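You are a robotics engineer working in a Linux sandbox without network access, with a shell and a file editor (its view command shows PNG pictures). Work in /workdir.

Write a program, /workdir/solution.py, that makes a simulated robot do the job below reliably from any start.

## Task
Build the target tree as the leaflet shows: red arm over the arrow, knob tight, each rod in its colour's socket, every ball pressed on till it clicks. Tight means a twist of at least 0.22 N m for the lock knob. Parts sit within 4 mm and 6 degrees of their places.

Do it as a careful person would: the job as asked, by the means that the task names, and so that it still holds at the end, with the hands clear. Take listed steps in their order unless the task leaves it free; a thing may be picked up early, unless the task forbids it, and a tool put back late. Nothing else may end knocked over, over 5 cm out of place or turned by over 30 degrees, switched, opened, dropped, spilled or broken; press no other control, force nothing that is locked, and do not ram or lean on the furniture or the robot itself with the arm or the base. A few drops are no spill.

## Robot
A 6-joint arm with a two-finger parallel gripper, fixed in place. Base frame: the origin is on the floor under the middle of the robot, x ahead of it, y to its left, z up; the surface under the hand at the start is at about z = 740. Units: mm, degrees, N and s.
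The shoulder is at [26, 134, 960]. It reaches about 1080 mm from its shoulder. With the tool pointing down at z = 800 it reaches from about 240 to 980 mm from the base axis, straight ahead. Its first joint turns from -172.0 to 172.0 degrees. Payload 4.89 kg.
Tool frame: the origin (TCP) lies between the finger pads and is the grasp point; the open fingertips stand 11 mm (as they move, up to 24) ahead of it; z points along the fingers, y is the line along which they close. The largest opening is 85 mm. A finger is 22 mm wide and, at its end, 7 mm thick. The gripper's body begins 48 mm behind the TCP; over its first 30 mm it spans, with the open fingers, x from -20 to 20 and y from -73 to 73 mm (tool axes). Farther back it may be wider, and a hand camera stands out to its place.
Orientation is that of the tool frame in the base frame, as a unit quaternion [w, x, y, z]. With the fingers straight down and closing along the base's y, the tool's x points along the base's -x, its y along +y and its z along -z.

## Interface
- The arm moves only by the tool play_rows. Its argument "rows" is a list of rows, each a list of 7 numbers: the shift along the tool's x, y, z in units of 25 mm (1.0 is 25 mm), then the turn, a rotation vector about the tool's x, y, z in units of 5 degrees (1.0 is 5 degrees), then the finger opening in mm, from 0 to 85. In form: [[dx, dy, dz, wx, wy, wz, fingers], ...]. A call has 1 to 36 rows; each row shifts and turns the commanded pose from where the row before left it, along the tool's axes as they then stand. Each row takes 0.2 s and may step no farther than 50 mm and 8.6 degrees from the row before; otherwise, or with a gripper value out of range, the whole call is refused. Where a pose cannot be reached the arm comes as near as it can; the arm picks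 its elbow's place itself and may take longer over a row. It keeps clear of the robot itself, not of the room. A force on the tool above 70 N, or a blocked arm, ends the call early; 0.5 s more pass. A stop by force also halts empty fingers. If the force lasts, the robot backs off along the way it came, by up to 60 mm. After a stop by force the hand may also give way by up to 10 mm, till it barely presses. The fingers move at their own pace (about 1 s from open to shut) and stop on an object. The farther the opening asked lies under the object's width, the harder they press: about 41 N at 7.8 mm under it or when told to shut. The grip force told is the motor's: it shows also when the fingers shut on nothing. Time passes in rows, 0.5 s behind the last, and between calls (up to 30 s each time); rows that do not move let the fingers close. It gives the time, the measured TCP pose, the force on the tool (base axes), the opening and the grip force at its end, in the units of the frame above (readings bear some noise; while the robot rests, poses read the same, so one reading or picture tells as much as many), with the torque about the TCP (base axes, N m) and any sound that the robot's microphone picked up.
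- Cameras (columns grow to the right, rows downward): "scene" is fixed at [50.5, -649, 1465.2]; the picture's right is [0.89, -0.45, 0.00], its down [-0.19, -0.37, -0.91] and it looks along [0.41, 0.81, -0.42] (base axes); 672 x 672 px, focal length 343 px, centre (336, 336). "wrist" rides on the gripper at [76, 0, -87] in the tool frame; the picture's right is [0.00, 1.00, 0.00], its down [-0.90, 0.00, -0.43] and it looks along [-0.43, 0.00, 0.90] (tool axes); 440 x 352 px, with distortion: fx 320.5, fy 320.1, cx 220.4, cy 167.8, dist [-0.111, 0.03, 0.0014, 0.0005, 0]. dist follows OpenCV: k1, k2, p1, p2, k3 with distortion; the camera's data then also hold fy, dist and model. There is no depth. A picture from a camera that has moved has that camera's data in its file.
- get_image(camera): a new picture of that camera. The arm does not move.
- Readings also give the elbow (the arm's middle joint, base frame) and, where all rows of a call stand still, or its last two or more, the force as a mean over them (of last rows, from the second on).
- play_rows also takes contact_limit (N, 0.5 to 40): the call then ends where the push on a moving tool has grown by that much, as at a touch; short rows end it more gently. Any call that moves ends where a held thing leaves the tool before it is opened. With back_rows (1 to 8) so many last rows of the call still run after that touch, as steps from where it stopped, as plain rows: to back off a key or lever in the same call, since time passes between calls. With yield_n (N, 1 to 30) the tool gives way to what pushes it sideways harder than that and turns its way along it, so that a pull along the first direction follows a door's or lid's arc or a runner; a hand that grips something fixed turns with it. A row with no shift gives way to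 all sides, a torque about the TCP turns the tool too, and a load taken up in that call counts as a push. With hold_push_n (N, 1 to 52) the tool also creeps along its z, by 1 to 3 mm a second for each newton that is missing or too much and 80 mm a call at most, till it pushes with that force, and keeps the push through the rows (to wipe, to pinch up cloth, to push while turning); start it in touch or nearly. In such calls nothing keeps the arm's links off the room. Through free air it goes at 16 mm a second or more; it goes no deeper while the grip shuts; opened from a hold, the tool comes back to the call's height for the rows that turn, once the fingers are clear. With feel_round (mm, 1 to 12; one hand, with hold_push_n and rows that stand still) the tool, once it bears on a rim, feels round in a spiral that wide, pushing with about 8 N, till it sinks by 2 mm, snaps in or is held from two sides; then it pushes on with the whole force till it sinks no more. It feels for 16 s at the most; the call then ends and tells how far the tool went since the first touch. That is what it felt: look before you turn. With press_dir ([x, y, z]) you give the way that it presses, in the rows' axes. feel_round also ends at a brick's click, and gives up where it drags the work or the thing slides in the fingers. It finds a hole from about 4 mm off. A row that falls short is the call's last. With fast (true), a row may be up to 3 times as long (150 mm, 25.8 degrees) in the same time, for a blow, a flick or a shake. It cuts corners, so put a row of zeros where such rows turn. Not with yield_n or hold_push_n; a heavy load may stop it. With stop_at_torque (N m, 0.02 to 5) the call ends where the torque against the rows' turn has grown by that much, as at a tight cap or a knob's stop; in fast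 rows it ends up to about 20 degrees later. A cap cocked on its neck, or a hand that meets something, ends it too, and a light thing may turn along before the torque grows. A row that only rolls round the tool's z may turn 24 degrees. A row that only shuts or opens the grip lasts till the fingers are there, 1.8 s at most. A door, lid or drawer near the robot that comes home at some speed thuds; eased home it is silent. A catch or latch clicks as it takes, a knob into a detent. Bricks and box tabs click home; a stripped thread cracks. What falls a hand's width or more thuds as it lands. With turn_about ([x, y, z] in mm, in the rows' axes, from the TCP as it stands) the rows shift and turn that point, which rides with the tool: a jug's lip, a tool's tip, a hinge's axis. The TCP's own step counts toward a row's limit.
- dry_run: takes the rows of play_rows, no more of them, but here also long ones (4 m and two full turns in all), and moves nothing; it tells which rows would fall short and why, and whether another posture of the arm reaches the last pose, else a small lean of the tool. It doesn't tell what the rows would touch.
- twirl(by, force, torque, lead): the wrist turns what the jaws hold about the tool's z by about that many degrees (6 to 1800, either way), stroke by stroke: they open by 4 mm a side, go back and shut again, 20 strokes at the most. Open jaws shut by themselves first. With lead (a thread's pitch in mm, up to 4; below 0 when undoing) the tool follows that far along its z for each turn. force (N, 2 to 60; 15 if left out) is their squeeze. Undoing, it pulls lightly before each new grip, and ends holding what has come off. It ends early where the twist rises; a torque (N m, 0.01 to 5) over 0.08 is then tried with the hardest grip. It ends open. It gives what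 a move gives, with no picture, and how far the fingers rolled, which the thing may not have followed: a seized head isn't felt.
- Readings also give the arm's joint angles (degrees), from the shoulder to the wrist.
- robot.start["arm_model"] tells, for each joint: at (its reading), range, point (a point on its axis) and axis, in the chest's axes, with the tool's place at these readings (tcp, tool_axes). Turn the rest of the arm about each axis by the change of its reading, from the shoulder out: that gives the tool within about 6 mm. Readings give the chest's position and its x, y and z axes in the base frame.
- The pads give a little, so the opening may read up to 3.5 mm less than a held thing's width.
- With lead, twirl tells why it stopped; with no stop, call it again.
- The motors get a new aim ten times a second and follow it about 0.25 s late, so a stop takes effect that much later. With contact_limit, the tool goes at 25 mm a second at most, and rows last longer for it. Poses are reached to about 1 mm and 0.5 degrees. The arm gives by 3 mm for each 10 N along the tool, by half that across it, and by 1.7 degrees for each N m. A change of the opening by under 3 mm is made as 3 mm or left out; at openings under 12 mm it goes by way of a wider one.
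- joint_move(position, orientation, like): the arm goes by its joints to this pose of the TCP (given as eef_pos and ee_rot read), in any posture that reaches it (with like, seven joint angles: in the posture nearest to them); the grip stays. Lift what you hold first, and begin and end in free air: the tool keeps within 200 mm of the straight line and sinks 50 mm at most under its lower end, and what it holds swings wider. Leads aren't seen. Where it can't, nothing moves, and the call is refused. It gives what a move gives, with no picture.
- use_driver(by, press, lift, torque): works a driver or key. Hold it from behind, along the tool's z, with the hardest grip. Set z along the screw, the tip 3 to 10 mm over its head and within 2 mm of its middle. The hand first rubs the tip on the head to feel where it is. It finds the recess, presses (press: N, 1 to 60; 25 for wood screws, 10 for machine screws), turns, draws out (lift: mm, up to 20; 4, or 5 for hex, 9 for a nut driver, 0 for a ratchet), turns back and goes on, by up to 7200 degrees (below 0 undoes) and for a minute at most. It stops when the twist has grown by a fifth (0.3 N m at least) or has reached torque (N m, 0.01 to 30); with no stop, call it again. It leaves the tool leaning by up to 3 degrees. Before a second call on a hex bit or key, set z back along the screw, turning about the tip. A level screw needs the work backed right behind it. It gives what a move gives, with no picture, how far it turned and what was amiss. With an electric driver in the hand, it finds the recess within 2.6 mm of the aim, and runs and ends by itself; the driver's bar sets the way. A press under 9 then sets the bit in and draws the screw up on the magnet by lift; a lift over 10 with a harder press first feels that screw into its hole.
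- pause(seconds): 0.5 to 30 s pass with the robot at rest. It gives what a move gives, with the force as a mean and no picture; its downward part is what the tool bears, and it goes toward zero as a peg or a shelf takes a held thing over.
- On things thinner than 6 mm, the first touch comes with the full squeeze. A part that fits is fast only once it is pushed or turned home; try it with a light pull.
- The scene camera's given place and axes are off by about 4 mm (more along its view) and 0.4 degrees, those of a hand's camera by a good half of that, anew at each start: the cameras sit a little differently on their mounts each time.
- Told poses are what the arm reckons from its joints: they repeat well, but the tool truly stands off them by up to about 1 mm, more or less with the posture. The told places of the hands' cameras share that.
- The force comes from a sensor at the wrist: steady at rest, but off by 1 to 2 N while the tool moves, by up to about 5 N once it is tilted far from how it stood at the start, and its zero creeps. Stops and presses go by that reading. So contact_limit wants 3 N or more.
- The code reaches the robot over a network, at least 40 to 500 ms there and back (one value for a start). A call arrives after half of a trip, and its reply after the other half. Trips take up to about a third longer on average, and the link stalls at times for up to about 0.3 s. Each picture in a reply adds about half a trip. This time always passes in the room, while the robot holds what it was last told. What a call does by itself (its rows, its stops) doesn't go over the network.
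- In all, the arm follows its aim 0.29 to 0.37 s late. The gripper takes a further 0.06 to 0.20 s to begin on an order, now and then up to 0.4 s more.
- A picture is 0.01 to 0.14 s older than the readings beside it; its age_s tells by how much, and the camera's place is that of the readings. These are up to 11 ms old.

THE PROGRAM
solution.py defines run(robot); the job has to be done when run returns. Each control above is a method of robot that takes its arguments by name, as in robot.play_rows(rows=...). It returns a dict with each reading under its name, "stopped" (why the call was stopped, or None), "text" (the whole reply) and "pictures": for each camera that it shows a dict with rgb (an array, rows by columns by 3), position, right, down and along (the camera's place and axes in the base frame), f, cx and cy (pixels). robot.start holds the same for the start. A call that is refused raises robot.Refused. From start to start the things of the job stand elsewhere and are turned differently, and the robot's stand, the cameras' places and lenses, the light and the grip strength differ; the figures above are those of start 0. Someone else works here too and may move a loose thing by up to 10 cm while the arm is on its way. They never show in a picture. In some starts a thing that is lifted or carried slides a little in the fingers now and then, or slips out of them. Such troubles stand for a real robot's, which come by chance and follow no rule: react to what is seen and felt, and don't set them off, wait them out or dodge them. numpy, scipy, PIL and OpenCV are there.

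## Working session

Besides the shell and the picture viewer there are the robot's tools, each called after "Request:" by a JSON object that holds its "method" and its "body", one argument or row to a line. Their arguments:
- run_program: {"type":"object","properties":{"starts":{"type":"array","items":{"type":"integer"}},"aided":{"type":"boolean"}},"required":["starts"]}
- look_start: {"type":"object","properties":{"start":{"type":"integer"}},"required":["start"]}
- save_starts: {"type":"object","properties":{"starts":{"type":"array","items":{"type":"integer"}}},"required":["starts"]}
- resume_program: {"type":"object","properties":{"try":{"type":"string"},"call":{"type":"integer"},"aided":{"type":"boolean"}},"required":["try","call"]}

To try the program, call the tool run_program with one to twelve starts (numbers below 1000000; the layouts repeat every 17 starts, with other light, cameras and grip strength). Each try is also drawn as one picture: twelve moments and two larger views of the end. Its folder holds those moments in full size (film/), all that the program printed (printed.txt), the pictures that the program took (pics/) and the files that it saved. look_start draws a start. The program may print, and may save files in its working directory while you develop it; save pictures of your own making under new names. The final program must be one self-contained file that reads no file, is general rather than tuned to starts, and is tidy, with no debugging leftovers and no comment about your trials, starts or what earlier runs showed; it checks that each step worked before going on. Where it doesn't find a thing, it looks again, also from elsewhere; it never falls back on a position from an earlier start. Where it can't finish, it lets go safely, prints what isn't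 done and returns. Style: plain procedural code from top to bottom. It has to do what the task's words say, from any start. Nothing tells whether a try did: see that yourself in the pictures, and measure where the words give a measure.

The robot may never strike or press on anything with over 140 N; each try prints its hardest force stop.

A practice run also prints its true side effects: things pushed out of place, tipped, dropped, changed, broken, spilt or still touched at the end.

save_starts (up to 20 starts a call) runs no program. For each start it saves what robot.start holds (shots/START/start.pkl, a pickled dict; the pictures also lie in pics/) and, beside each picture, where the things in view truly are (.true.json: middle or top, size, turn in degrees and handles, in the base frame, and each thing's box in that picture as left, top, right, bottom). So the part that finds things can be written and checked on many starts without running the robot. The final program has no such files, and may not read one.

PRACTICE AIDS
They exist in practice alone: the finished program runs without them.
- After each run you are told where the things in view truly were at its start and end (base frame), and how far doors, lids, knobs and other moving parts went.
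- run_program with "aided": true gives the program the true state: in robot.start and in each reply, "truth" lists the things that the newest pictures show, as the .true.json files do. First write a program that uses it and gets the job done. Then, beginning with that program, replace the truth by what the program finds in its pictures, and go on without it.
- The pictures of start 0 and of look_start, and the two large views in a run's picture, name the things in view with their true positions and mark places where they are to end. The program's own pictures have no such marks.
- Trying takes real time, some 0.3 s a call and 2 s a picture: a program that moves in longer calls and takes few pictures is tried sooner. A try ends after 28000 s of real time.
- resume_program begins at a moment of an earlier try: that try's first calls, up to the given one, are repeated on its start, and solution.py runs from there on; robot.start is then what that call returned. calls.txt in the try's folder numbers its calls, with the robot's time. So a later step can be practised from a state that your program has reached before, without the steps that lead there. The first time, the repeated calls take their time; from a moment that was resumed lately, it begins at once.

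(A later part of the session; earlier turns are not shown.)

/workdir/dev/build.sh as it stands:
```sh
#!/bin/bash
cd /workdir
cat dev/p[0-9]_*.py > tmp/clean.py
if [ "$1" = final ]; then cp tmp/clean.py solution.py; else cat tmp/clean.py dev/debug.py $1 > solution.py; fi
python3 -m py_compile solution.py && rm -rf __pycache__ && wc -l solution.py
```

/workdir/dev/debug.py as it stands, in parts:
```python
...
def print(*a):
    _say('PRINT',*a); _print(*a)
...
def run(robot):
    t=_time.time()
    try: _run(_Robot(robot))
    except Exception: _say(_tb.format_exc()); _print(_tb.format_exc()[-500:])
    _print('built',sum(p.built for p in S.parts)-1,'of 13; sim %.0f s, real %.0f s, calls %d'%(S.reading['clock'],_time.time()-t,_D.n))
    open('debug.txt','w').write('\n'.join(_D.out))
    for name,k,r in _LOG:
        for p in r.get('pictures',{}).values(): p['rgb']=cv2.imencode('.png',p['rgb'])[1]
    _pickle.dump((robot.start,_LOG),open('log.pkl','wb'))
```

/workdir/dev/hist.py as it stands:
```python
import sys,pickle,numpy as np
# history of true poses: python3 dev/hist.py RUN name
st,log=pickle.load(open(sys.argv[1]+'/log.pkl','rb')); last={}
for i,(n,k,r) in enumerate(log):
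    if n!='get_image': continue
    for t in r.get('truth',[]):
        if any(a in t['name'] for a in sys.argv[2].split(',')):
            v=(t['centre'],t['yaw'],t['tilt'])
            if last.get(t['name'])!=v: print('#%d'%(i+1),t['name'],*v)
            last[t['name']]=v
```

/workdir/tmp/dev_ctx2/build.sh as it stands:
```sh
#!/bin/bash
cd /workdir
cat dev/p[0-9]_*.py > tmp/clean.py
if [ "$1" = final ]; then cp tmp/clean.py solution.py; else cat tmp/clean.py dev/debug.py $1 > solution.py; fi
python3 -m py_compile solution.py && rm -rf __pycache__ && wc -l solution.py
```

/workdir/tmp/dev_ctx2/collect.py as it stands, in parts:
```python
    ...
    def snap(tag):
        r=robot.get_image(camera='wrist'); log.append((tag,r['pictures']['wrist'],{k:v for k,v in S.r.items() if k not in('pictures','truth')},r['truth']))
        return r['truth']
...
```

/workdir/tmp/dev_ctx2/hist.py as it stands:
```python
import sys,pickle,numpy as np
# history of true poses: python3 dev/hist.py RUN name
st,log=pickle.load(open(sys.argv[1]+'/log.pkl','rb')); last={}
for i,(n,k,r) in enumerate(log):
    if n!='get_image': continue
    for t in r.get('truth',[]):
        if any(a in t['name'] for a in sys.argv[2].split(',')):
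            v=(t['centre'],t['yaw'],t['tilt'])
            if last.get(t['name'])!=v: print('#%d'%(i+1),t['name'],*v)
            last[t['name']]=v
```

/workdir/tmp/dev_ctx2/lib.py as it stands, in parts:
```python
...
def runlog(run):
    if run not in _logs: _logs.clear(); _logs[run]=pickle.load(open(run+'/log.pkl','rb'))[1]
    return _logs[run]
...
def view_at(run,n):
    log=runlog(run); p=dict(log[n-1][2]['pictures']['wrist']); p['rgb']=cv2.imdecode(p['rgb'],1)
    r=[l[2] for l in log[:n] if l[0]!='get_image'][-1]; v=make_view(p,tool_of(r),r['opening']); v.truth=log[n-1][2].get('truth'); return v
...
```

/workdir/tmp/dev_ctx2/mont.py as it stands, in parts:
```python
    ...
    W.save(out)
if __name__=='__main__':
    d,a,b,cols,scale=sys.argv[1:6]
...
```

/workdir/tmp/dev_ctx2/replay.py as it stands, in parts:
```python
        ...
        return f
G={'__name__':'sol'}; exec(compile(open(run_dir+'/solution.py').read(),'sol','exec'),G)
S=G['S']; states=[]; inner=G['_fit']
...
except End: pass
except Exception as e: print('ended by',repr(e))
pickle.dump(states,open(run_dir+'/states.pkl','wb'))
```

```bash
cd /workdir && for r in 25 29; do echo == $r; grep -n -B22 -A22 "did not go home" runs/016_start$r/debug.txt | cut -c1-200 | head -48; done
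```

```text
== 25
26-    plan_grasp 0.3s ('lean -0 h24 bite 10 o48', 'roll 50 tilt 0', 'seat')
27-PICK hub
28-  #30 travel 7  t 70.1 [346.7, 637.3, 862.9] F [-0.4, 0.4, -0.1] o 48.3  
29-    fit #31 grip hub 0.85/395 [ 0.9 -0.5  0.   0.   0.  -0. ] err[-0.3 -0.3 -0.5] tilt 0.0/0 yaw -0.1
30-  #32 straight 1  t 71.6 [348.5, 635.1, 853.7] F [-0.6, 0.0, 0.1] o 48.3  
31-  #33 straight 4 {'contact_limit': 8} t 75.5 [347.2, 635.8, 777.0] F [-0.5, 0.3, 0.3] o 48.3  
32-    fit #34 grip hub 0.80/710 [-0.1 -0.1  0.   0.  -0.   0.1] err[-0.3 -0.4 -0.5] tilt 0.0/0 yaw -0.0
33-  #35 straight 1 {'contact_limit': 8} t 77.0 [347.2, 635.8, 777.0] F [-0.5, 0.4, 0.4] o 48.3  
34-  #36 set_fingers 1  t 78.7 [347.2, 635.7, 777.0] F [-0.4, 0.1, 0.8] o 31.5  mean force: [-0.43, 0.36, 0.47]
35-    fit #37 follow_held hub 0.81/262 [ 0.  -0.4 -0.1 -0.2 -0.1 -0. ] err[-0.3 -0.5 -0.4] tilt 0.2/0 yaw 0.0
36-  #38 straight 4 {'contact_limit': 12} t 81.6 [347.2, 635.9, 816.4] F [-0.8, 0.0, -2.3] o 31.5  
37-MOUNT hub
38-  #39 travel 22  t 87.0 [533.1, 496.2, 899.5] F [-0.6, 0.5, -2.1] o 31.5 seat[ 0.5  0.  77.6] 
39-    fit #40 follow_held hub 0.76/263 [-0.4 -0.1 -0.2 -0.2 -0.1 -0. ] err[0.7 0.1 0.2] tilt 0.1/0 yaw -0.3
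40-    fit #40 follow_carrier foot 0.87/108 [ 0.2  0.1 -0.1 -0.  -0.  -0. ] err[-0.5 -0.2 -0.6] tilt 0.0/0 yaw -0.1
41-  #41 straight 2 {'contact_limit': 8} t 89.4 [534.3, 496.4, 869.6] F [-0.5, 0.5, -1.8] o 31.5 seat[-0.5  0.2 47.9] 
42-    fit #42 follow_held hub 0.76/271 [-0.2  0.  -0.3 -0.2 -0.2 -0.1] err[0.8 0.  0.4] tilt 0.3/0 yaw 0.2
43-    fit #42 follow_carrier foot 0.84/83 [-0.  -0.2 -0.  -0.  -0.  -0. ] err[-0.6 -0.1 -0.5] tilt 0.0/0 yaw -0.1
44-  #43 straight 26 {'contact_limit': 4} t 94.5 [534.8, 496.4, 834.8] F [-0.2, 0.2, -2.1] o 31.5 seat[-0.8  1.  13.1] stopped in row 20: CONTACT
45-  #44 straight 10 {'contact_limit': 4} t 96.1 [534.6, 496.4, 832.1] F [-0.5, 0.3, -1.9] o 31.5 seat[-0.7  0.9 10.4] stopped in row 4: CONTACT
46-  #45 press 6 {'hold_push_n': 8} t 98.2 [534.7, 496.5, 831.9] F [-2.1, -0.8, 5.6] o 31.5 seat[-0.8  0.9 10.2] mean force: [-1.94, -0.86, 5.46]
47-  #46 straight 6  t 100.3 [534.5, 495.9, 885.2] F [-0.5, 0.7, -2.4] o 31.5 seat[-0.3  1.2 63.5] 
48:PRINT the hub did not go home
49-  #47 straight 6 {'contact_limit': 15} t 102.8 [534.0, 495.8, 925.4] F [-0.4, 0.0, -2.1] o 31.5  
50-  #48 travel 4  t 104.6 [533.4, 497.2, 1019.3] F [-0.3, 0.0, -1.9] o 31.5  
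51-  #50 travel 11  t 108.1 [533.6, 497.1, 1000.4] F [0.0, 0.0, -1.9] o 31.5  
52-  #52 travel 12  t 111.9 [533.5, 497.4, 1020.4] F [-0.5, 0.2, -2.4] o 31.5  
53-  #54 travel 22  t 117.8 [534.3, 497.5, 909.3] F [-0.2, 0.1, -1.9] o 31.5  
54-  #56 travel 11  t 121.3 [532.9, 496.3, 890.0] F [-0.2, 0.0, -1.6] o 31.5 seat[-0.1  0.4 68.3] 
55-  #58 travel 12  t 125.0 [533.0, 497.3, 910.1] F [-0.3, 0.2, -2.5] o 31.5  
56-    fit #59 measure_foot foot 0.71/352 [-0.6  0.3 -0.  -0.  -0.  -0. ] err[-0.2 -0.  -0.5] tilt 0.0/0 yaw -12.4
57-MOUNT hub
58-  #60 travel 24  t 131.7 [534.1, 496.9, 897.9] F [-0.1, 0.6, -1.5] o 31.5 seat[ 0.  -0.2 76.2] 
59-    fit #61 follow_held hub 0.78/263 [-0.3 -0.1 -0.4 -0.3 -0.5 -0.1] err[ 0.6 -0.4 -0.1] tilt 0.6/0 yaw -0.2
60-    fit #61 follow_carrier foot 0.82/108 [ 0.4 -0.  -0.  -0.  -0.  -0. ] err[-0.6 -0.3 -0.5] tilt 0.0/0 yaw 0.1
61-  #62 straight 2 {'contact_limit': 8} t 134.1 [533.3, 495.8, 870.1] F [0.0, 0.3, -2.1] o 31.5 seat[ 0.4  0.2 48.6] 
62-    fit #63 follow_held hub 0.80/264 [-0.4 -0.2 -0.3 -0.3 -0.7 -0.1] err[ 0.1 -0.3 -0.1] tilt 0.4/0 yaw 0.3
63-    fit #63 follow_carrier foot 0.85/85 [-0.2  0.1 -0.  -0.  -0.  -0. ] err[-0.3 -0.2 -0.5] tilt 0.0/0 yaw 0.1
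64-  #64 straight 27 {'contact_limit': 4} t 140.8 [534.3, 496.4, 821.9] F [0.2, 0.7, -1.8] o 31.5 seat[-0.4  0.3  0.3] stopped in row 27: CONTACT
65-  #65 press 6 {'hold_push_n': 8} t 142.8 [534.4, 496.5, 821.8] F [-1.9, -1.5, 6.2] o 31.5 seat[-0.5  0.3  0.2] mean force: [-1.87, -1.22, 5.9]
66-  #66 press 6 {'hold_push_n': 1.5} t 144.9 [534.3, 496.4, 821.8] F [-0.2, 0.2, -0.2] o 31.5 seat[-0.4  0.3  0.2] mean force: [-0.45, -0.1, 0.66]
67-  #67 set_fingers 1  t 146.2 [534.3, 496.4, 821.8] F [-0.1, 0.0, 0.3] o 42.3  mean force: [-0.06, 0.09, 0.19]
68-  #68 straight 7  t 148.5 [533.6, 496.2, 881.7] F [0.1, 0.2, -0.2] o 42.3  
69-    fit #69 follow_carrier hub 0.86/417 [-0.   0.3 -0.1 -0.  -0.   0.2] err[ 0.7 -0.2 -0.6] tilt 0.0/0 yaw 0.3
70-    fit #69 in_place hub 0.89/339 [-0.  0. -0. -0. -0. -0.] err[ 0.7 -0.2 -0.6] tilt 0.0/0 yaw 0.3
== 29
56-    fit #63 grip hub 0.85/412 [-0.3  1.3  0.   0.   0.   0.1] err[ 0.2  0.  -0.5] tilt 0.0/0 yaw -0.0
57-  #64 straight 1  t 131.1 [451.8, 456.9, 854.5] F [-0.4, -0.4, 0.3] o 48.5  
58-  #65 straight 4 {'contact_limit': 8} t 134.9 [450.9, 457.6, 776.8] F [-0.6, -0.7, 0.8] o 48.5  
59-    fit #66 grip hub 0.77/692 [ 0.2 -0.1  0.   0.   0.  -0. ] err[ 0.3 -0.  -0.5] tilt 0.0/0 yaw -0.0
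60-  #67 straight 1 {'contact_limit': 8} t 136.1 [451.9, 457.2, 776.8] F [-1.0, -1.0, 0.1] o 48.5  
61-  #68 set_fingers 1  t 137.6 [451.9, 457.2, 776.8] F [-0.6, -0.7, 0.2] o 31.1  mean force: [-0.97, -1.07, 0.19]
62-    fit #69 follow_held hub 0.77/268 [ 0.1  0.1 -0.2 -0.  -0.  -0.1] err[ 0.3  0.  -0.3] tilt 0.1/0 yaw 0.0
63-  #70 straight 4 {'contact_limit': 12} t 140.2 [451.5, 457.6, 816.7] F [-0.3, -0.1, -2.2] o 31.1  
64-MOUNT hub
65-  #71 travel 26  t 146.2 [616.0, 466.6, 898.9] F [-0.3, -0.8, -1.4] o 31.1 seat[ 0.4  0.7 77.3] 
66-    fit #72 follow_held hub 0.82/270 [ 0.2 -0.2 -0.2  0.1 -0.1  0.1] err[ 0.2  0.9 -0.1] tilt 0.4/0 yaw 0.5
67-    fit #72 follow_carrier foot 0.94/109 [ 0.2  0.1 -0.   0.   0.  -0. ] err[ 0.8 -0.6 -0.5] tilt 0.0/0 yaw -0.4
68-  #73 straight 2 {'contact_limit': 8} t 148.4 [614.6, 466.1, 869.3] F [-0.2, -0.6, -1.4] o 31.1 seat[-0.8 -0.5 47.8] 
69-    fit #74 follow_held hub 0.84/261 [ 0.2 -0.1 -0.4  0.1 -0.1  0.1] err[-0.5  0.3  0.4] tilt 0.2/0 yaw 0.4
70-    fit #74 follow_carrier foot 0.90/83 [-0.3  0.  -0.   0.  -0.   0. ] err[ 0.5 -0.4 -0.5] tilt 0.0/0 yaw -0.4
71-  #75 straight 1 {'contact_limit': 8} t 149.5 [615.6, 465.9, 869.9] F [0.0, -0.7, -1.6] o 31.1 seat[ 0.4 -0.3 48.5] 
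72-    fit #76 follow_held hub 0.83/270 [ 0.3 -0.2 -0.   0.  -0.1  0.1] err[-0.4  0.1 -0.4] tilt 0.2/0 yaw 0.4
73-    fit #76 follow_carrier foot 0.90/83 [ 0.1 -0.1 -0.   0.  -0.  -0. ] err[ 0.6 -0.5 -0.5] tilt 0.0/0 yaw -0.4
74-  #77 straight 27 {'contact_limit': 4} t 153.2 [615.8, 466.3, 848.2] F [-0.5, -0.4, -1.2] o 31.1 seat[ 0.7  0.3 26.4] stopped in row 14: CONTACT
75-  #78 straight 17 {'contact_limit': 4} t 156.1 [615.5, 466.7, 832.0] F [-0.1, -0.4, -0.9] o 31.1 seat[ 0.2  0.4 10.2] stopped in row 11: CONTACT
76-  #79 press 6 {'hold_push_n': 8} t 158.0 [615.4, 466.9, 831.7] F [-1.5, -1.5, 4.7] o 31.1 seat[-0.1  0.6  9.9] mean force: [-1.5, -1.46, 4.93]
77-  #80 straight 6  t 159.9 [615.1, 466.5, 885.9] F [-0.8, -1.0, -1.9] o 31.1 seat[-0.1  0.1 64.1] 
78:PRINT the hub did not go home
79-  #81 straight 6 {'contact_limit': 15} t 162.2 [615.5, 466.6, 926.0] F [-0.5, -0.4, -2.0] o 31.1  
80-STAND hub
81-  #82 travel 12  t 165.4 [447.9, 446.1, 812.1] F [0.1, -0.6, -1.2] o 31.1  
82-    fit #83 follow_held hub 0.80/270 [ 0.  -0.3 -0.5  0.1 -0.   0.2] err[0.8 0.4 0.3] tilt 0.1/0 yaw 0.3
83-  #84 straight 2 {'contact_limit': 8} t 167.6 [448.2, 446.1, 783.3] F [-0.6, -0.3, -1.1] o 31.1  
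84-    fit #85 follow_held hub 0.77/273 [ 0.  -0.4 -0.1  0.1  0.   0.1] err[1.1 0.3 0. ] tilt 0.1/0 yaw -0.1
85-  #86 straight 7 {'contact_limit': 4} t 169.5 [448.2, 446.0, 777.4] F [-0.8, -0.1, -1.2] o 31.1  stopped in row 5: CONTACT
86-  #87 press 6 {'hold_push_n': 1.5} t 171.4 [448.3, 446.1, 777.1] F [-0.2, -0.1, -0.5] o 31.1  mean force: [-0.15, -0.35, -0.4]
87-  #88 set_fingers 1  t 172.7 [448.3, 446.1, 777.1] F [-0.3, -0.5, 0.8] o 41.4  mean force: [-0.22, -0.42, 0.49]
88-  #89 straight 6  t 174.7 [447.8, 446.3, 836.9] F [-0.4, -0.6, -0.4] o 42.2  
89-SURVEY 
90-  #90 travel 12  t 177.8 [177.0, 691.7, 1081.2] F [-0.1, -1.0, 0.7] o 84.7  
91-  #92 travel 9  t 180.6 [384.3, 473.5, 1079.7] F [0.0, -0.7, 0.2] o 84.7  
92-  #94 travel 9  t 183.3 [595.3, 258.3, 1080.8] F [-0.4, -0.4, 0.0] o 84.7  
93-  #96 travel 9  t 186.1 [801.9, 41.2, 1081.6] F [-0.3, -0.3, 0.1] o 84.7  
94-  #98 travel 4  t 187.9 [858.5, 103.9, 1079.9] F [-0.3, -0.6, 0.4] o 84.7  
95-  #100 travel 9  t 190.8 [659.4, 320.4, 1080.9] F [0.5, -0.4, 0.0] o 84.7  
96-  #102 travel 9  t 193.6 [450.1, 538.3, 1080.2] F [0.3, -0.8, 0.2] o 84.7  
97-  #104 travel 9  t 196.4 [240.9, 752.8, 1081.1] F [0.1, -0.9, 0.1] o 84.7  
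98-FIND_ALL 
99-    find_all 10.5s [('foot', [615.0, 466.0, 740.0]), ('hub', [448.0, 445.0, 740.0]), ('lock knob', [515.0, 274.0, 740.0]), ('arge ball', [949.0, 251.0, 740.0]), ('green rod', [805.0, 297.0, 744.0])
100-  #106 travel 19  t 210.7 [616.7, 467.2, 910.4] F [-0.8, -0.2, 0.2] o 84.7  
```

```bash
cd /workdir && grep -h "straight 2[0-9] {'contact_limit': 4}" runs/01[3-6]*/debug.txt | grep "o 3[01]" | sed 's/.*seat/seat/' | tr '\n' ';' | sed 's/stopped in row//g; s/CONTACT//g'; echo; for r in 25 27; do echo == $r; grep -n "find_fallen\|sightings\|PRINT\|DROP\|plan_grasp\|^STAND\|^LAY" runs/016_start$r/debug.txt | cut -c1-170; done
```

```text
seat[-0.1 -0.3  0.4]  26: ;seat[ 0.3 -0.   0.2]  26: ;seat[ 0.  -0.3  0. ]  27: ;seat[ 0.1  0.2 10.4]  22: ;seat[-0.2 -0.2 29.2]  12: ;seat[-0.  -0.5 29.3]  12: ;seat[0.4 0.1 0.3]  26: ;seat[-0.2 -0.3  0.3]  26: ;seat[-0.2  0.1  0.3]  27: ;seat[-0.1 -0.  -0.3]  27: ;seat[ 0.4 -1.   0.7]  27: ;seat[-0.8  1.  13.1]  20: ;seat[-0.4  0.3  0.3]  27: ;seat[ 0.6 -0.5 10.4]  22: ;seat[0.1 0.2 0.3]  26: ;seat[ 0.2  1.1 26.9]  13: ;seat[ 0.7  0.3 26.4]  14: ;seat[-0.3  0.3  0.1]  27: ;seat[-0.3 -0.1  0.8]  26: ;
== 25
26:    plan_grasp 0.3s ('lean -0 h24 bite 10 o48', 'roll 50 tilt 0', 'seat')
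48:PRINT the hub did not go home
72:    plan_grasp 0.1s ('lean 0 h21 bite 10 o44', 'roll -1 tilt 0', 'seat')
85:DROP lock knob 0 17
87:PRINT the lock knob slipped out of the fingers
106:    sightings 0.0s [[496.0, 612.0, 760.0], [472.0, 511.0, 752.0]]
108:    find_fallen 1.1s ('0.93', array([496.1, 611.5, 760. ]), 'err[-0.  -0.3 -0.1] tilt 0.4/0')
110:    plan_grasp 0.3s ('lean 0 h21 bite 10 o44', 'roll -1 tilt 0', 'seat')
143:    sightings 0.0s [[689.0, 467.0, 764.0], [835.0, 501.0, 756.0], [708.0, 388.0, 802.0], [685.0, 452.0, 880.0], [742.0, 363.0, 764.0]]
145:    find_fallen 0.3s ('1.00', array([688.8, 467.4, 764. ]), 'err[-0.3 -0.5 -0.8] tilt 0.0/0')
147:    plan_grasp 0.1s ('lean 0 h24 bite 20 o50', 'roll -3 tilt 0', 'seat')
160:DROP large ball 1 6
162:PRINT the large ball slipped out of the fingers
181:    sightings 0.1s [[680.0, 369.0, 754.0], [780.0, 361.0, 758.0], [707.0, 305.0, 852.0], [708.0, 296.0, 824.0], [720.0, 385.0, 766.0]]
183:    find_fallen 0.3s ('0.86', array([780.2, 361.4, 758. ]), 'err[-0.6 -0.6 -0.1] tilt 68.4/70')
185:    plan_grasp 0.2s None
187:    plan_grasp 0.6s None
189:    plan_grasp 0.2s ('lean 57 h24 bite 15 o50', 'roll -23 tilt 0', 'move')
199:PRINT the fingers did not get the large ball properly
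216:    sightings 0.1s [[711.0, 332.0, 874.0], [719.0, 386.0, 768.0], [789.0, 356.0, 886.0], [782.0, 359.0, 758.0], [713.0, 301.0, 864.0]]
218:    find_fallen 0.3s ('0.90', array([781.7, 359. , 758. ]), 'err[-3.6 -4.5 -0.7] tilt 55.9/70')
220:    plan_grasp 0.2s None
222:    plan_grasp 0.5s None
224:    plan_grasp 1.3s None
225:PRINT the large ball cannot be gripped where it is
244:    sightings 0.1s [[750.0, 350.0, 764.0], [782.0, 359.0, 758.0], [717.0, 388.0, 768.0], [709.0, 343.0, 830.0], [715.0, 341.0, 882.0]]
246:    find_fallen 0.3s ('0.87', array([782.4, 359.2, 758. ]), 'err[-0.6 -0.7 -0.1] tilt 69.1/70')
248:    plan_grasp 0.2s None
250:    plan_grasp 0.6s None
252:    plan_grasp 0.2s ('lean -60 h24 bite 16 o50', 'roll 157 tilt 0', 'move')
263:LAY_DOWN large ball
273:    sightings 0.0s [[358.0, 544.0, 758.0], [276.0, 492.0, 826.0], [386.0, 509.0, 864.0]]
275:    find_fallen 0.3s ('0.87', array([357.6, 544. , 758. ]), 'err[ 0.1 -0.2 -0.5] tilt 68.8/70')
277:    plan_grasp 0.2s ('lean -10 h24 bite 10 o50', 'roll -15 tilt 59', 'seat')
307:    sightings 0.0s [[765.0, 306.0, 772.0]]
309:    find_fallen 0.5s ('0.81', array([765.3, 305.8, 772. ]), 'err[ 0.1 -0.1 -0.4] tilt 0.2/0')
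311:    plan_grasp 0.2s ('lean -10 h77 bite 12 o30', 'roll 4 tilt 10', 'seat')
340:    sightings 0.0s [[826.0, 239.0, 776.0]]
342:    find_fallen 0.5s ('0.73', array([826.2, 238.5, 776. ]), 'err[-0.7 -0.6  0.4] tilt 0.1/0')
344:    plan_grasp 0.1s ('lean -0 h62 bite 12 o30', 'roll 18 tilt 0', 'seat')
357:DROP blue rod 4 10
359:PRINT the blue rod slipped out of the fingers
375:    sightings 0.0s [[673.0, 283.0, 758.0]]
380:    sightings 0.0s [[675.0, 283.0, 758.0]]
382:    find_fallen 0.5s ('0.75', array([675. , 283.3, 758. ]), 'err[-0.4 -0.1 -0.6] tilt 91.0/91')
387:    sightings 0.0s [[675.0, 284.0, 758.0]]
389:    find_fallen 0.7s ('0.75', array([674.9, 283.6, 758. ]), 'err[-0.6  0.1 -1. ] tilt 91.0/91')
391:    plan_grasp 3.6s ('lean -50 h62 bite -3 o30', 'roll -139 tilt 41', 'seat')
422:    sightings 0.0s [[795.0, 272.0, 772.0]]
424:    find_fallen 0.6s ('0.26', array([794.9, 272.4, 772. ]), 'err[-11.   10.6 -25.1] tilt 103.5/0')
425:PRINT the orange rod is not where it was seen
444:    sightings 0.0s [[796.0, 272.0, 772.0]]
446:    find_fallen 0.6s ('0.25', array([795.5, 272.3, 772. ]), 'err[  4.9 -11.6 -25.3] tilt 129.1/0')
447:PRINT the orange rod is not where it was seen
464:    sightings 0.0s [[795.0, 272.0, 774.0]]
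466:    find_fallen 0.6s ('0.25', array([794.6, 272.2, 774. ]), 'err[-10.7  10.4 -24.4] tilt 102.6/0')
467:PRINT the orange rod is not where it was seen
486:    sightings 0.0s [[795.0, 272.0, 772.0]]
488:    find_fallen 0.6s ('0.26', array([795.2, 272.3, 772. ]), 'err[  3.6  -7.9 -27.2] tilt 136.7/0')
489:PRINT the orange rod is not where it was seen
496:    sightings 0.0s [[705.0, 372.0, 774.0]]
498:    find_fallen 0.6s ('0.26', array([704.5, 372.3, 774. ]), 'err[  2.7  -3.9 -11.5] tilt 127.3/0')
499:PRINT the yellow rod is not where it was seen
518:    sightings 0.0s [[704.0, 373.0, 774.0]]
520:    find_fallen 0.6s ('0.28', array([704.3, 372.5, 774. ]), 'err[  4.3  -6.4 -13.3] tilt 103.2/0')
521:PRINT the yellow rod is not where it was seen
538:    sightings 0.0s [[704.0, 372.0, 774.0]]
540:    find_fallen 0.5s ('0.27', array([704.5, 372.3, 774. ]), 'err[  4.3  -6.9 -14. ] tilt 102.8/0')
541:PRINT the yellow rod is not where it was seen
560:    sightings 0.0s [[704.0, 372.0, 774.0]]
562:    find_fallen 0.6s ('0.84', array([704.4, 372.3, 774. ]), 'err[-0.6 -0.4  0.4] tilt 0.5/0')
564:    plan_grasp 0.1s ('lean 0 h39 bite 12 o30', 'roll 20 tilt 0', 'seat')
577:DROP yellow rod 4 6
579:PRINT the yellow rod slipped out of the fingers
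586:    sightings 0.0s [[735.0, 339.0, 772.0]]
588:    find_fallen 0.6s ('0.26', array([734.6, 338.9, 772. ]), 'err[-0.6 -0.  -5.4] tilt 116.4/0')
589:PRINT the red rod is not where it was seen
608:    sightings 0.0s [[735.0, 339.0, 772.0]]
610:    find_fallen 0.5s ('0.21', array([734.8, 338.9, 772. ]), 'err[ 1.  -1.7 -6.4] tilt 87.5/0')
611:PRINT the red rod is not where it was seen
628:    sightings 0.0s [[735.0, 339.0, 770.0]]
630:    find_fallen 0.5s ('0.21', array([735., 339., 770.]), 'err[ 3.   1.2 -7.4] tilt 106.5/0')
631:PRINT the red rod is not where it was seen
650:    sightings 0.0s [[735.0, 339.0, 770.0]]
652:    find_fallen 0.5s ('0.24', array([735., 339., 770.]), 'err[  0.1   1.  -10. ] tilt 110.1/0')
653:PRINT the red rod is not where it was seen
660:    sightings 0.1s [[587.0, 268.0, 750.0], [519.0, 342.0, 760.0], [625.0, 326.0, 748.0], [549.0, 313.0, 844.0], [533.0, 332.0, 870.0]]
662:    find_fallen 0.3s ('0.99', array([518.9, 342.2, 760. ]), 'err[ 0.4 -0.5 -0.2] tilt 8.0/0')
664:    plan_grasp 0.1s ('lean -0 h20 bite 15 o41', 'roll 7 tilt 0', 'seat')
677:DROP ball for the blue rod 3 7
679:PRINT the ball for the blue rod slipped out of the fingers
698:    sightings 0.0s [[421.0, 410.0, 760.0], [457.0, 383.0, 864.0], [473.0, 443.0, 752.0], [434.0, 373.0, 858.0], [320.0, 380.0, 752.0]]
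700:    find_fallen 0.3s ('0.95', array([420.7, 410.2, 760. ]), 'err[-0.  -1.  -0.3] tilt 7.3/0')
702:    plan_grasp 0.1s ('lean 0 h20 bite 15 o41', 'roll 0 tilt 0', 'seat')
738:    sightings 0.0s [[692.0, 96.0, 760.0], [798.0, 122.0, 762.0], [733.0, 242.0, 746.0], [703.0, 219.0, 744.0], [675.0, 178.0, 782.0]]
740:    find_fallen 0.3s ('0.97', array([691.8,  96.4, 760. ]), 'err[-0.2 -1.3 -0.2] tilt 11.4/0')
742:    plan_grasp 0.4s ('lean -20 h20 bite 15 o41', 'roll 2 tilt 20', 'seat')
755:DROP ball for the green rod 13 18
757:PRINT the ball for the green rod slipped out of the fingers
776:    sightings 0.0s [[936.0, 340.0, 760.0], [971.0, 459.0, 754.0], [925.0, 316.0, 882.0], [837.0, 250.0, 752.0], [831.0, 216.0, 752.0]]
778:    find_fallen 0.3s ('0.98', array([936. , 340.4, 760. ]), 'err[ 0.1 -0.4 -0.4] tilt 0.4/0')
780:    plan_grasp 0.1s ('lean -20 h20 bite 15 o41', 'roll 0 tilt 20', 'seat')
== 27
26:    plan_grasp 0.3s ('lean -0 h24 bite 10 o48', 'roll -7 tilt 0', 'seat')
52:    plan_grasp 0.1s ('lean -0 h21 bite 10 o44', 'roll 3 tilt 0', 'seat')
65:DROP lock knob 12 16
67:PRINT the lock knob slipped out of the fingers
83:    sightings 0.0s [[505.0, 653.0, 752.0], [581.0, 309.0, 812.0], [558.0, 341.0, 752.0]]
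88:    sightings 0.0s [[504.0, 655.0, 754.0]]
90:    find_fallen 0.5s ('0.73', array([504.3, 654.8, 754. ]), 'err[-0.6  0.6 -0.3] tilt 88.7/90')
95:    sightings 0.0s [[504.0, 655.0, 754.0]]
97:    find_fallen 0.6s ('0.75', array([504.5, 655. , 754. ]), 'err[-0.5  0.7 -0.5] tilt 89.9/90')
99:    plan_grasp 0.1s None
101:    plan_grasp 0.2s ('lean -40 h21 bite 6 o44', 'roll -149 tilt 50', 'rest')
112:STAND lock knob
125:    sightings 0.0s [[446.0, 546.0, 760.0]]
127:    find_fallen 0.6s ('0.93', array([446.3, 546. , 760. ]), 'err[ 0.2  0.2 -0. ] tilt 0.2/0')
129:    plan_grasp 0.1s ('lean 0 h21 bite 10 o44', 'roll -4 tilt 0', 'seat')
165:    sightings 0.0s [[671.0, 381.0, 764.0], [774.0, 382.0, 758.0], [715.0, 263.0, 744.0], [675.0, 347.0, 846.0], [684.0, 414.0, 868.0]]
167:    find_fallen 0.3s ('1.00', array([671.3, 380.8, 764. ]), 'err[ 0.2  0.1 -0.7] tilt 0.0/0')
169:    plan_grasp 0.1s ('lean -0 h24 bite 20 o50', 'roll 1 tilt 0', 'seat')
182:DROP large ball 3 5
184:PRINT the large ball slipped out of the fingers
203:    sightings 0.0s [[655.0, 459.0, 756.0], [710.0, 540.0, 758.0], [644.0, 396.0, 872.0], [757.0, 355.0, 752.0], [700.0, 504.0, 798.0]]
205:    find_fallen 0.3s ('0.94', array([654.7, 459.1, 756. ]), 'err[ 0.4  0.6 -0.7] tilt 71.0/70')
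207:    plan_grasp 0.2s None
209:    plan_grasp 0.3s ('lean 50 h24 bite 12 o50', 'roll -1 tilt 21', 'rest')
220:STAND large ball
233:    sightings 0.0s [[518.0, 510.0, 764.0]]
235:    find_fallen 0.3s ('1.00', array([518.3, 510.5, 764. ]), 'err[ 0.1  0.7 -0.7] tilt 0.0/0')
237:    plan_grasp 0.1s ('lean 0 h24 bite 20 o50', 'roll -3 tilt 0', 'seat')
269:    sightings 0.0s [[842.0, 301.0, 774.0]]
271:    find_fallen 0.5s ('0.90', array([842. , 300.9, 774. ]), 'err[0.  0.1 0.6] tilt 0.1/0')
273:    plan_grasp 0.1s ('lean 0 h77 bite 12 o30', 'roll 2 tilt 0', 'seat')
304:    sightings 0.0s [[910.0, 241.0, 776.0]]
306:    find_fallen 0.5s ('0.85', array([910.2, 240.7, 776. ]), 'err[-0.4  0.8  1.2] tilt 0.1/0')
308:    plan_grasp 0.1s ('lean -0 h62 bite 12 o30', 'roll 7 tilt 0', 'seat')
321:DROP blue rod 11 13
323:PRINT the blue rod slipped out of the fingers
339:    sightings 0.0s [[569.0, 398.0, 758.0]]
344:    sightings 0.0s [[570.0, 400.0, 758.0]]
346:    find_fallen 0.5s ('0.77', array([569.7, 399.7, 758. ]), 'err[ 0.5  0.9 -1. ] tilt 100.5/100')
351:    sightings 0.0s [[570.0, 400.0, 758.0]]
353:    find_fallen 0.5s ('0.76', array([569.8, 399.6, 758. ]), 'err[ 0.3  0.7 -0.7] tilt 100.2/100')
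355:    plan_grasp 1.0s ('lean -60 h62 bite 4 o30', 'roll -11 tilt 40', 'seat')
404:    sightings 0.0s [[876.0, 271.0, 774.0]]
406:    find_fallen 0.5s ('0.21', array([875.7, 271.2, 774. ]), 'err[  5.5  -9.7 -22.6] tilt 125.1/0')
407:PRINT the orange rod is not where it was seen
426:    sightings 0.0s [[876.0, 271.0, 774.0]]
428:    find_fallen 0.6s ('0.20', array([875.7, 271.2, 774. ]), 'err[  4.4 -13.4 -24. ] tilt 108.4/0')
429:PRINT the orange rod is not where it was seen
446:    sightings 0.0s [[876.0, 272.0, 774.0]]
448:    find_fallen 0.6s ('0.20', array([876. , 271.6, 774. ]), 'err[  4.  -11.7 -26.3] tilt 123.0/0')
449:PRINT the orange rod is not where it was seen
468:    sightings 0.0s [[876.0, 271.0, 774.0]]
470:    find_fallen 0.6s ('0.92', array([875.8, 271.4, 774. ]), 'err[-0.2  0.4  0.5] tilt 0.1/0')
472:    plan_grasp 0.1s ('lean 0 h47 bite 12 o30', 'roll -1 tilt 0', 'seat')
501:    sightings 0.0s [[774.0, 360.0, 774.0]]
503:    find_fallen 0.6s ('0.91', array([774.2, 360.2, 774. ]), 'err[0.2 0.3 0.9] tilt 0.3/0')
505:    plan_grasp 0.1s ('lean 0 h39 bite 12 o30', 'roll 7 tilt 0', 'seat')
534:    sightings 0.0s [[808.0, 330.0, 772.0]]
536:    find_fallen 0.6s ('0.20', array([808.1, 330.4, 772. ]), 'err[  1.7  -1.2 -10.3] tilt 115.3/0')
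537:PRINT the red rod is not where it was seen
556:    sightings 0.0s [[808.0, 331.0, 772.0]]
558:    find_fallen 0.6s ('0.21', array([808.3, 330.6, 772. ]), 'err[ 1.2 -0.7 -9.7] tilt 112.8/0')
559:PRINT the red rod is not where it was seen
576:    sightings 0.0s [[808.0, 331.0, 772.0]]
578:    find_fallen 0.6s ('0.21', array([808.3, 330.8, 772. ]), 'err[ 1.8 -0.7 -9.7] tilt 111.7/0')
579:PRINT the red rod is not where it was seen
598:    sightings 0.0s [[808.0, 331.0, 772.0]]
600:    find_fallen 0.5s ('0.21', array([808.4, 331. , 772. ]), 'err[ 0.3 -1.7 -5.7] tilt 112.0/0')
601:PRINT the red rod is not where it was seen
608:    sightings 0.1s [[633.0, 299.0, 878.0], [725.0, 257.0, 748.0], [607.0, 267.0, 760.0], [647.0, 293.0, 760.0], [650.0, 262.0, 838.0]]
610:    find_fallen 0.4s ('0.99', array([647.1, 292.8, 760. ]), 'err[0.6 0.  0.2] tilt 1.4/0')
612:    plan_grasp 0.2s ('lean -20 h20 bite 15 o41', 'roll -123 tilt 20', 'seat')
645:    sightings 0.0s [[749.0, 41.0, 760.0], [711.0, -20.0, 820.0], [796.0, 160.0, 746.0], [761.0, 126.0, 746.0], [737.0, 42.0, 850.0]]
647:    find_fallen 0.4s ('0.99', array([749.1,  41. , 760. ]), 'err[ 0.1 -0.2  0. ] tilt 3.3/0')
649:    plan_grasp 0.1s ('lean 0 h20 bite 15 o41', 'roll 1 tilt 0', 'seat')
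662:DROP ball for the orange rod 3 8
664:PRINT the ball for the orange rod slipped out of the fingers
683:    sightings 0.0s [[606.0, 236.0, 754.0], [653.0, 208.0, 750.0], [711.0, 264.0, 746.0], [604.0, 268.0, 766.0], [692.0, 225.0, 750.0]]
685:    find_fallen 0.4s ('0.95', array([603.6, 268.3, 766. ]), 'err[1.8 1.3 0.4] tilt 36.5/0')
687:    plan_grasp 0.3s None
689:    plan_grasp 0.9s ('lean 40 h20 bite 4 o41', 'roll -1 tilt 36', 'rest')
695:PRINT the hand touched something on its way to the ball for the orange rod
712:    sightings 0.1s [[616.0, 294.0, 884.0], [698.0, 256.0, 746.0], [615.0, 240.0, 754.0], [653.0, 208.0, 750.0], [604.0, 268.0, 766.0]]
714:    find_fallen 0.4s ('0.96', array([604.2, 268.2, 766. ]), 'err[2.1 1.  0.5] tilt 36.9/0')
716:    plan_grasp 0.3s None
718:    plan_grasp 1.2s None
720:    plan_grasp 0.4s ('lean -13 h20 bite 15 o41', 'roll -100 tilt 30', 'move')
731:LAY_DOWN ball for the orange rod
741:    sightings 0.0s [[442.0, 478.0, 760.0]]
743:    find_fallen 0.4s ('1.00', array([441.6, 477.8, 760. ]), 'err[ 0.5 -0.2 -0.1] tilt 2.0/0')
745:    plan_grasp 0.1s ('lean 0 h20 bite 15 o41', 'roll 7 tilt 0', 'seat')
778:    sightings 0.0s [[804.0, 175.0, 746.0], [874.0, 106.0, 760.0], [792.0, 141.0, 810.0], [803.0, 160.0, 786.0], [908.0, 226.0, 752.0]]
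780:    find_fallen 0.3s ('0.98', array([873.5, 106.4, 760. ]), 'err[ 0.6 -0.   0.1] tilt 8.1/0')
782:    plan_grasp 0.1s ('lean 0 h20 bite 15 o41', 'roll 4 tilt 0', 'seat')
827:    sightings 0.0s [[1012.0, 229.0, 760.0], [928.0, 246.0, 756.0], [900.0, 227.0, 760.0], [923.0, 240.0, 788.0]]
829:    find_fallen 0.3s ('0.97', array([1012.3,  229.2,  760. ]), 'err[0.8 0.5 0.6] tilt 0.9/0')
831:    plan_grasp 0.1s ('lean -20 h20 bite 15 o41', 'roll -4 tilt 20', 'seat')
```

```bash
cd /workdir && sed -n 183,200p runs/016_start25/debug.txt | cut -c1-200; python3 dev/hist.py runs/016_start25 large | head -12; echo == 28; grep -n "find_fallen\|sightings\|PRINT\|DROP\|plan_grasp\|^STAND\|^LAY\|SLID" runs/016_start28/debug.txt | cut -c1-170;  python3 dev/hist.py runs/016_start28 large
```

```text
    find_fallen 0.3s ('0.86', array([780.2, 361.4, 758. ]), 'err[-0.6 -0.6 -0.1] tilt 68.4/70')
PLAN_GRASP large ball
    plan_grasp 0.2s None
PLAN_GRASP large ball
    plan_grasp 0.6s None
PLAN_GRASP large ball
    plan_grasp 0.2s ('lean 57 h24 bite 15 o50', 'roll -23 tilt 0', 'move')
PICK large ball
  #175 travel 22  t 502.9 [778.4, 361.5, 848.6] F [-0.8, 0.1, -0.2] o 50.4  
    fit #176 grip large ball 0.90/73 [-0.1 -0.2  0.   0.   0.  -0.2] err[-0.6 -0.8 -0.1] tilt 68.4/70
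  #177 straight 1  t 504.4 [778.6, 361.5, 841.0] F [-0.8, 0.2, -0.5] o 50.4  
  #178 straight 4 {'contact_limit': 8} t 508.3 [778.4, 360.7, 763.6] F [-0.8, 0.0, -0.1] o 49.9  
    fit #179 grip large ball 0.91/135 [ 0.2 -0.   0.   0.   0.  -0.3] err[-0.5 -0.8 -0.1] tilt 68.4/70
  #180 straight 1 {'contact_limit': 8} t 509.8 [778.5, 360.6, 764.0] F [-0.9, 0.2, -0.2] o 50.4  
  #181 set_fingers 1  t 511.9 [778.8, 361.4, 764.0] F [-0.9, 0.4, -0.1] o 39.1  mean force: [-0.8, 0.21, -0.05]
  #182 set_fingers 1  t 513.4 [778.8, 361.4, 764.0] F [-1.2, -0.2, -0.2] o 49.9  mean force: [-0.94, 0.01, -0.1]
PRINT the fingers did not get the large ball properly
  #183 straight 5 {'contact_limit': 15} t 515.9 [778.7, 361.3, 804.3] F [-1.0, 0.3, -0.6] o 49.9  
#3 large target ball [689.0, 468.0, 761.0] -142.0 0
#144 large target ball [689.0, 467.0, 761.0] -141.0 0
#150 large target ball [779.0, 365.0, 755.0] 60.0 70
#185 large target ball [781.0, 363.0, 755.0] 59.0 70
#240 large target ball [783.0, 363.0, 756.0] 46.0 68
#248 large target ball [357.0, 541.0, 755.0] -125.0 70
#260 large target ball [358.0, 541.0, 755.0] -126.0 70
#263 large target ball [532.0, 498.0, 921.0] -160.0 0
#265 large target ball [533.0, 497.0, 893.0] -159.0 1
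#272 large target ball [534.0, 497.0, 878.0] -160.0 0
== 28
26:    plan_grasp 0.5s ('lean -0 h24 bite 10 o48', 'roll -71 tilt 0', 'seat')
57:    plan_grasp 0.1s ('lean 0 h21 bite 10 o44', 'roll 2 tilt 0', 'seat')
70:DROP lock knob 0 17
72:PRINT the lock knob slipped out of the fingers
88:    sightings 0.0s [[562.0, 516.0, 756.0], [562.0, 342.0, 752.0]]
93:    sightings 0.0s [[561.0, 517.0, 754.0]]
95:    find_fallen 0.5s ('0.71', array([561.3, 516.9, 754. ]), 'err[ 0.8 -0.5 -0.2] tilt 90.2/90')
100:    sightings 0.0s [[561.0, 517.0, 754.0]]
102:    find_fallen 0.5s ('0.75', array([561.5, 516.7, 754. ]), 'err[ 0.7 -0.4  0. ] tilt 89.9/90')
104:    plan_grasp 0.3s None
106:    plan_grasp 0.1s ('lean -30 h21 bite 7 o44', 'roll 30 tilt 60', 'rest')
117:STAND lock knob
130:    sightings 0.0s [[468.0, 536.0, 760.0]]
132:    find_fallen 0.6s ('0.85', array([468.5, 535.6, 760. ]), 'err[ 0.2 -0.4  0.4] tilt 0.5/0')
134:    plan_grasp 0.1s ('lean -0 h21 bite 10 o44', 'roll 1 tilt 0', 'seat')
167:    sightings 0.0s [[653.0, 208.0, 748.0], [620.0, 273.0, 764.0], [710.0, 266.0, 748.0], [626.0, 274.0, 870.0], [669.0, 225.0, 856.0]]
169:    find_fallen 0.3s ('0.98', array([620.3, 273. , 764. ]), 'err[ 0.2 -0.2 -0.1] tilt 0.0/0')
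171:    plan_grasp 0.1s ('lean 0 h24 bite 20 o50', 'roll 4 tilt 0', 'seat')
184:DROP large ball 1 6
186:PRINT the large ball slipped out of the fingers
205:    sightings 0.0s [[658.0, 252.0, 824.0], [623.0, 285.0, 834.0], [636.0, 244.0, 844.0], [567.0, 303.0, 758.0], [677.0, 258.0, 798.0]]
207:    find_fallen 0.3s ('0.93', array([567.4, 302.5, 758. ]), 'err[-3.7  4.3  0.8] tilt 71.7/70')
209:    plan_grasp 0.2s ('lean -30 h24 bite 12 o50', 'roll 71 tilt 42', 'seat')
219:PRINT the fingers did not get the large ball properly
236:    sightings 0.0s [[591.0, 282.0, 850.0], [565.0, 302.0, 758.0], [629.0, 278.0, 836.0], [653.0, 279.0, 824.0], [650.0, 208.0, 750.0]]
238:    find_fallen 0.3s ('0.91', array([565.3, 301.7, 758. ]), 'err[-3.4  4.5  0.8] tilt 72.3/70')
240:    plan_grasp 0.2s ('lean -30 h24 bite 12 o50', 'roll 63 tilt 42', 'seat')
250:    SLID [-1.3  0.  -0.6 -0.   0.1 -0. ] err[-3.6  4.7  0.3] tilt 72.3/67
265:PRINT the large ball did not go home
294:PRINT the large ball did not go home
296:STAND large ball
320:    sightings 0.0s [[449.0, 515.0, 758.0]]
322:    find_fallen 0.4s ('0.83', array([448.9, 515. , 758. ]), 'err[ 0.7 -0.1  0.4] tilt 119.0/120')
324:    plan_grasp 0.2s None
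326:    plan_grasp 0.8s None
328:    plan_grasp 0.1s ('lean 123 h24 bite 15 o50', 'roll -9 tilt 0', 'move')
339:LAY_DOWN large ball
349:    sightings 0.0s [[446.0, 507.0, 756.0]]
351:    find_fallen 0.4s ('0.86', array([445.7, 507.1, 756. ]), 'err[ 0.2 -0.5  0.1] tilt 118.0/120')
353:    plan_grasp 0.2s None
355:    plan_grasp 0.8s None
357:    plan_grasp 0.1s ('lean 121 h24 bite 15 o50', 'roll 1 tilt 0', 'move')
368:LAY_DOWN large ball
378:    sightings 0.0s [[445.0, 507.0, 758.0]]
380:    find_fallen 0.3s ('0.84', array([445.5, 507.1, 758. ]), 'err[ 0.5 -0.4  0.2] tilt 120.7/120')
382:    plan_grasp 0.2s None
384:    plan_grasp 0.7s None
386:    plan_grasp 0.1s ('lean 124 h24 bite 15 o50', 'roll 1 tilt 0', 'move')
397:LAY_DOWN large ball
407:    sightings 0.0s [[446.0, 507.0, 758.0]]
409:    find_fallen 0.8s ('0.84', array([445.7, 506.9, 758. ]), 'err[0.  0.2 0. ] tilt 115.0/120')
411:    plan_grasp 0.2s None
413:    plan_grasp 1.3s None
415:    plan_grasp 0.1s ('lean 118 h24 bite 15 o50', 'roll 1 tilt 0', 'move')
426:LAY_DOWN large ball
432:PRINT the large ball cannot be gripped where it is
#3 large target ball [620.0, 273.0, 761.0] -56.0 0
#157 large target ball [620.0, 274.0, 761.0] -56.0 0
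#163 large target ball [570.0, 302.0, 755.0] -120.0 70
#198 large target ball [567.0, 301.0, 755.0] -120.0 70
#226 large target ball [568.0, 300.0, 755.0] -126.0 67
#229 large target ball [545.0, 377.0, 927.0] -46.0 126
#231 large target ball [544.0, 378.0, 897.0] -46.0 126
#240 large target ball [172.0, 618.0, 1071.0] -14.0 98
#242 large target ball [337.0, 455.0, 1072.0] -14.0 98
#244 large target ball [499.0, 291.0, 1070.0] -14.0 98
#246 large target ball [664.0, 126.0, 1071.0] -14.0 98
#248 large target ball [827.0, -37.0, 1071.0] -14.0 99
#250 large target ball [862.0, 109.0, 1070.0] -14.0 98
#252 large target ball [817.0, 286.0, 1071.0] -14.0 98
#254 large target ball [662.0, 452.0, 1071.0] -13.0 98
#256 large target ball [500.0, 619.0, 1070.0] -14.0 98
#258 large target ball [328.0, 762.0, 1071.0] -14.0 98
#260 large target ball [545.0, 378.0, 928.0] -45.0 122
#262 large target ball [545.0, 378.0, 897.0] -45.0 123
#264 large target ball [544.0, 378.0, 897.0] -45.0 123
#273 large target ball [451.0, 522.0, 802.0] -28.0 120
#275 large target ball [451.0, 521.0, 772.0] -27.0 120
#281 large target ball [449.0, 520.0, 758.0] -29.0 120
#309 large target ball [449.0, 520.0, 758.0] -29.0 121
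#317 large target ball [447.0, 512.0, 758.0] -39.0 120
#329 large target ball [447.0, 512.0, 758.0] -39.0 121
#337 large target ball [447.0, 512.0, 758.0] -39.0 120
#349 large target ball [447.0, 512.0, 758.0] -39.0 121
#357 large target ball [448.0, 511.0, 758.0] -39.0 120
```

```bash
cd /workdir && sed -n 198,208p runs/016_start28/debug.txt | cut -c1-120; sed -n 209,218p runs/016_start25/debug.txt | cut -c1-120; sed -n 677,686p runs/016_start27/debug.txt | cut -c1-120
```

```text
  #180 travel 7  t 501.3 [312.4, 754.9, 1079.3] F [0.3, -0.1, -0.1] o 85.3  
FIND_ALL 
    find_all 8.6s [('foot', [544.0, 375.0, 740.0]), ('hub', [544.0, 375.0, 785.0]), ('lock knob', [544.0, 375.0, 817.0])
  #182 travel 16  t 515.3 [567.8, 303.3, 863.9] F [0.3, 0.8, 0.1] o 85.3  
  #184 travel 12  t 518.8 [555.9, 293.7, 844.3] F [-0.1, 0.4, 0.6] o 85.3  
  #186 travel 16  t 523.2 [566.9, 301.5, 864.1] F [0.3, -0.1, -0.2] o 85.3  
SIGHTINGS large ball
    sightings 0.0s [[658.0, 252.0, 824.0], [623.0, 285.0, 834.0], [636.0, 244.0, 844.0], [567.0, 303.0, 758.0], [677.0, 
FIND_FALLEN large ball
    find_fallen 0.3s ('0.93', array([567.4, 302.5, 758. ]), 'err[-3.7  4.3  0.8] tilt 71.7/70')
PLAN_GRASP large ball
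  #198 travel 9  t 542.6 [201.5, 784.4, 1080.0] F [-0.3, 0.2, -0.4] o 84.9  
FIND_ALL 
    find_all 5.4s [('foot', [533.0, 497.0, 740.0]), ('hub', [533.0, 497.0, 785.0]), ('lock knob', [533.0, 497.0, 817.0])
  #200 travel 20  t 553.4 [772.1, 356.2, 861.8] F [-0.8, 0.1, -0.4] o 84.9  
  #202 travel 11  t 556.9 [774.7, 359.8, 843.7] F [-0.8, 0.3, -0.1] o 84.9  
  #204 travel 17  t 562.4 [774.3, 358.0, 864.2] F [-0.9, 0.7, -0.2] o 84.9  
SIGHTINGS large ball
    sightings 0.1s [[711.0, 332.0, 874.0], [719.0, 386.0, 768.0], [789.0, 356.0, 886.0], [782.0, 359.0, 758.0], [713.0, 
FIND_FALLEN large ball
    find_fallen 0.3s ('0.90', array([781.7, 359. , 758. ]), 'err[-3.6 -4.5 -0.7] tilt 55.9/70')
FIND_ALL 
    find_all 4.5s [('foot', [538.0, 331.0, 740.0]), ('hub', [538.0, 331.0, 785.0]), ('lock knob', [538.0, 331.0, 817.0])
  #616 travel 19  t 1271.4 [607.6, 270.5, 859.7] F [0.1, 0.1, 0.4] o 85.1  
  #618 travel 18  t 1276.0 [605.0, 270.6, 864.0] F [0.1, -0.2, 0.6] o 85.1  
  #620 travel 17  t 1280.5 [605.3, 269.0, 885.2] F [-0.1, 0.2, 0.2] o 85.1  
SIGHTINGS ball for the orange rod
    sightings 0.0s [[606.0, 236.0, 754.0], [653.0, 208.0, 750.0], [711.0, 264.0, 746.0], [604.0, 268.0, 766.0], [692.0, 
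FIND_FALLEN ball for the orange rod
    find_fallen 0.4s ('0.95', array([603.6, 268.3, 766. ]), 'err[1.8 1.3 0.4] tilt 36.5/0')
PLAN_GRASP ball for the orange rod
```

```bash
cd /workdir && cat > dev/snap.py <<'E'


# ======== snapshots of the state for offline tests
import copy as _copy
_SNAP=[]
_look=look
def look():
    v=_look(); v.n=_D.n; return v
def _snap(name):
    f=globals()[name]
    def g(*a):
        vs=next((x for x in a if isinstance(x,list) and x and hasattr(x[0],'rgb')),[])
        st={k:v for k,v in vars(S).items() if k not in('robot','reading')}; st['reading']={'opening':S.reading['opening']}
        _SNAP.append(dict(name=name,n=_D.n,views=[v.n for v in vs],**_copy.deepcopy(dict(S=st,args=[None if x is vs else x for x in a]))))
        return f(*a)
    globals()[name]=g
for _n in ('find_fallen','find_all','plan_grasp','find_way'): _snap(_n)
E
python3 - <<'E'
f='/workdir/dev/debug.py'; s=open(f).read()
s=s.replace("    open('debug.txt','w')","    _pickle.dump(_SNAP,open('snap.pkl','wb'))\n    open('debug.txt','w')")
open(f,'w').write(s)
f='/workdir/dev/build.sh'; s=open(f).read()
s=s.replace("dev/debug.py $1","dev/debug.py dev/snap.py $1")
open(f,'w').write(s)
E
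cat > dev/replay2.py <<'E'
# python3 dev/replay2.py RUN: replays the run's own solution.py and writes snap.pkl
import sys,pickle,os,numpy as np,cv2
from types import SimpleNamespace
run_dir=os.path.abspath(sys.argv[1]); st,log=pickle.load(open(run_dir+'/log.pkl','rb'))
class End(BaseException): pass
class Fake:
    start=st; Refused=RuntimeError; i=0
    def __getattr__(s,name):
        def f(**k):
            if Fake.i>=len(log): raise End
            n,_,r=log[Fake.i]; Fake.i+=1; assert n==name,(Fake.i,n,name)
            r=dict(r); r['pictures']={c:{**p,'rgb':cv2.imdecode(p['rgb'],1)} for c,p in r.get('pictures',{}).items()}
            return r
        return f
G={'__name__':'sol'}; exec(compile(open(run_dir+'/solution.py').read()+open('/workdir/dev/snap.py').read(),'sol','exec'),G)
S=G['S']; txt=open(run_dir+'/debug.txt').read()
G['_rng']=SimpleNamespace(random=lambda:0.0 if 'DROP '+S.held.name in txt else 0.999)
G['_LOG']=SimpleNamespace(append=lambda x:0)
try: G['_run'](G['_Robot'](Fake()))
except End: pass
except Exception as e: print('ended by',repr(e))
pickle.dump(G['_SNAP'],open(run_dir+'/snap.pkl','wb')); print(run_dir,Fake.i,len(log),len(G['_SNAP']))
E
cat >> dev/lib.py <<'E'
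def snaps(run,name): return [s for s in pickle.load(open(run+'/snap.pkl','rb')) if s['name']==name]
def load(run,s):
    import copy; s=copy.deepcopy(s); vars(S).clear(); vars(S).update(s['S']); return s['args'],[view_at(run,n) for n in s['views']]
def true_of(part,truth):
    key={'foot':'tree foot','hub':'hub','lock knob':'knob','large ball':'large'}.get(part.name) or ('target ball' if 'ball' in part.name else part.name.replace(' ',' target '))
    return [t for t in truth if key in t['name'] and (key!='target ball' or 'large' not in t['name'])]
E
export OMP_NUM_THREADS=1; time (for r in 25 28 30; do python3 dev/replay2.py runs/016_start$r | tail -1; done & for r in 27 26 29; do python3 dev/replay2.py runs/016_start$r | tail -1; done; wait)
```

```text
/workdir/runs/016_start27 752 752 300
/workdir/runs/016_start25 768 768 349
/workdir/runs/016_start26 190 190 90
/workdir/runs/016_start28 376 376 149
/workdir/runs/016_start30 168 168 91
/workdir/runs/016_start29 400 400 164
real	5m35.534s
user	10m54.786s
sys	0m1.936s
```

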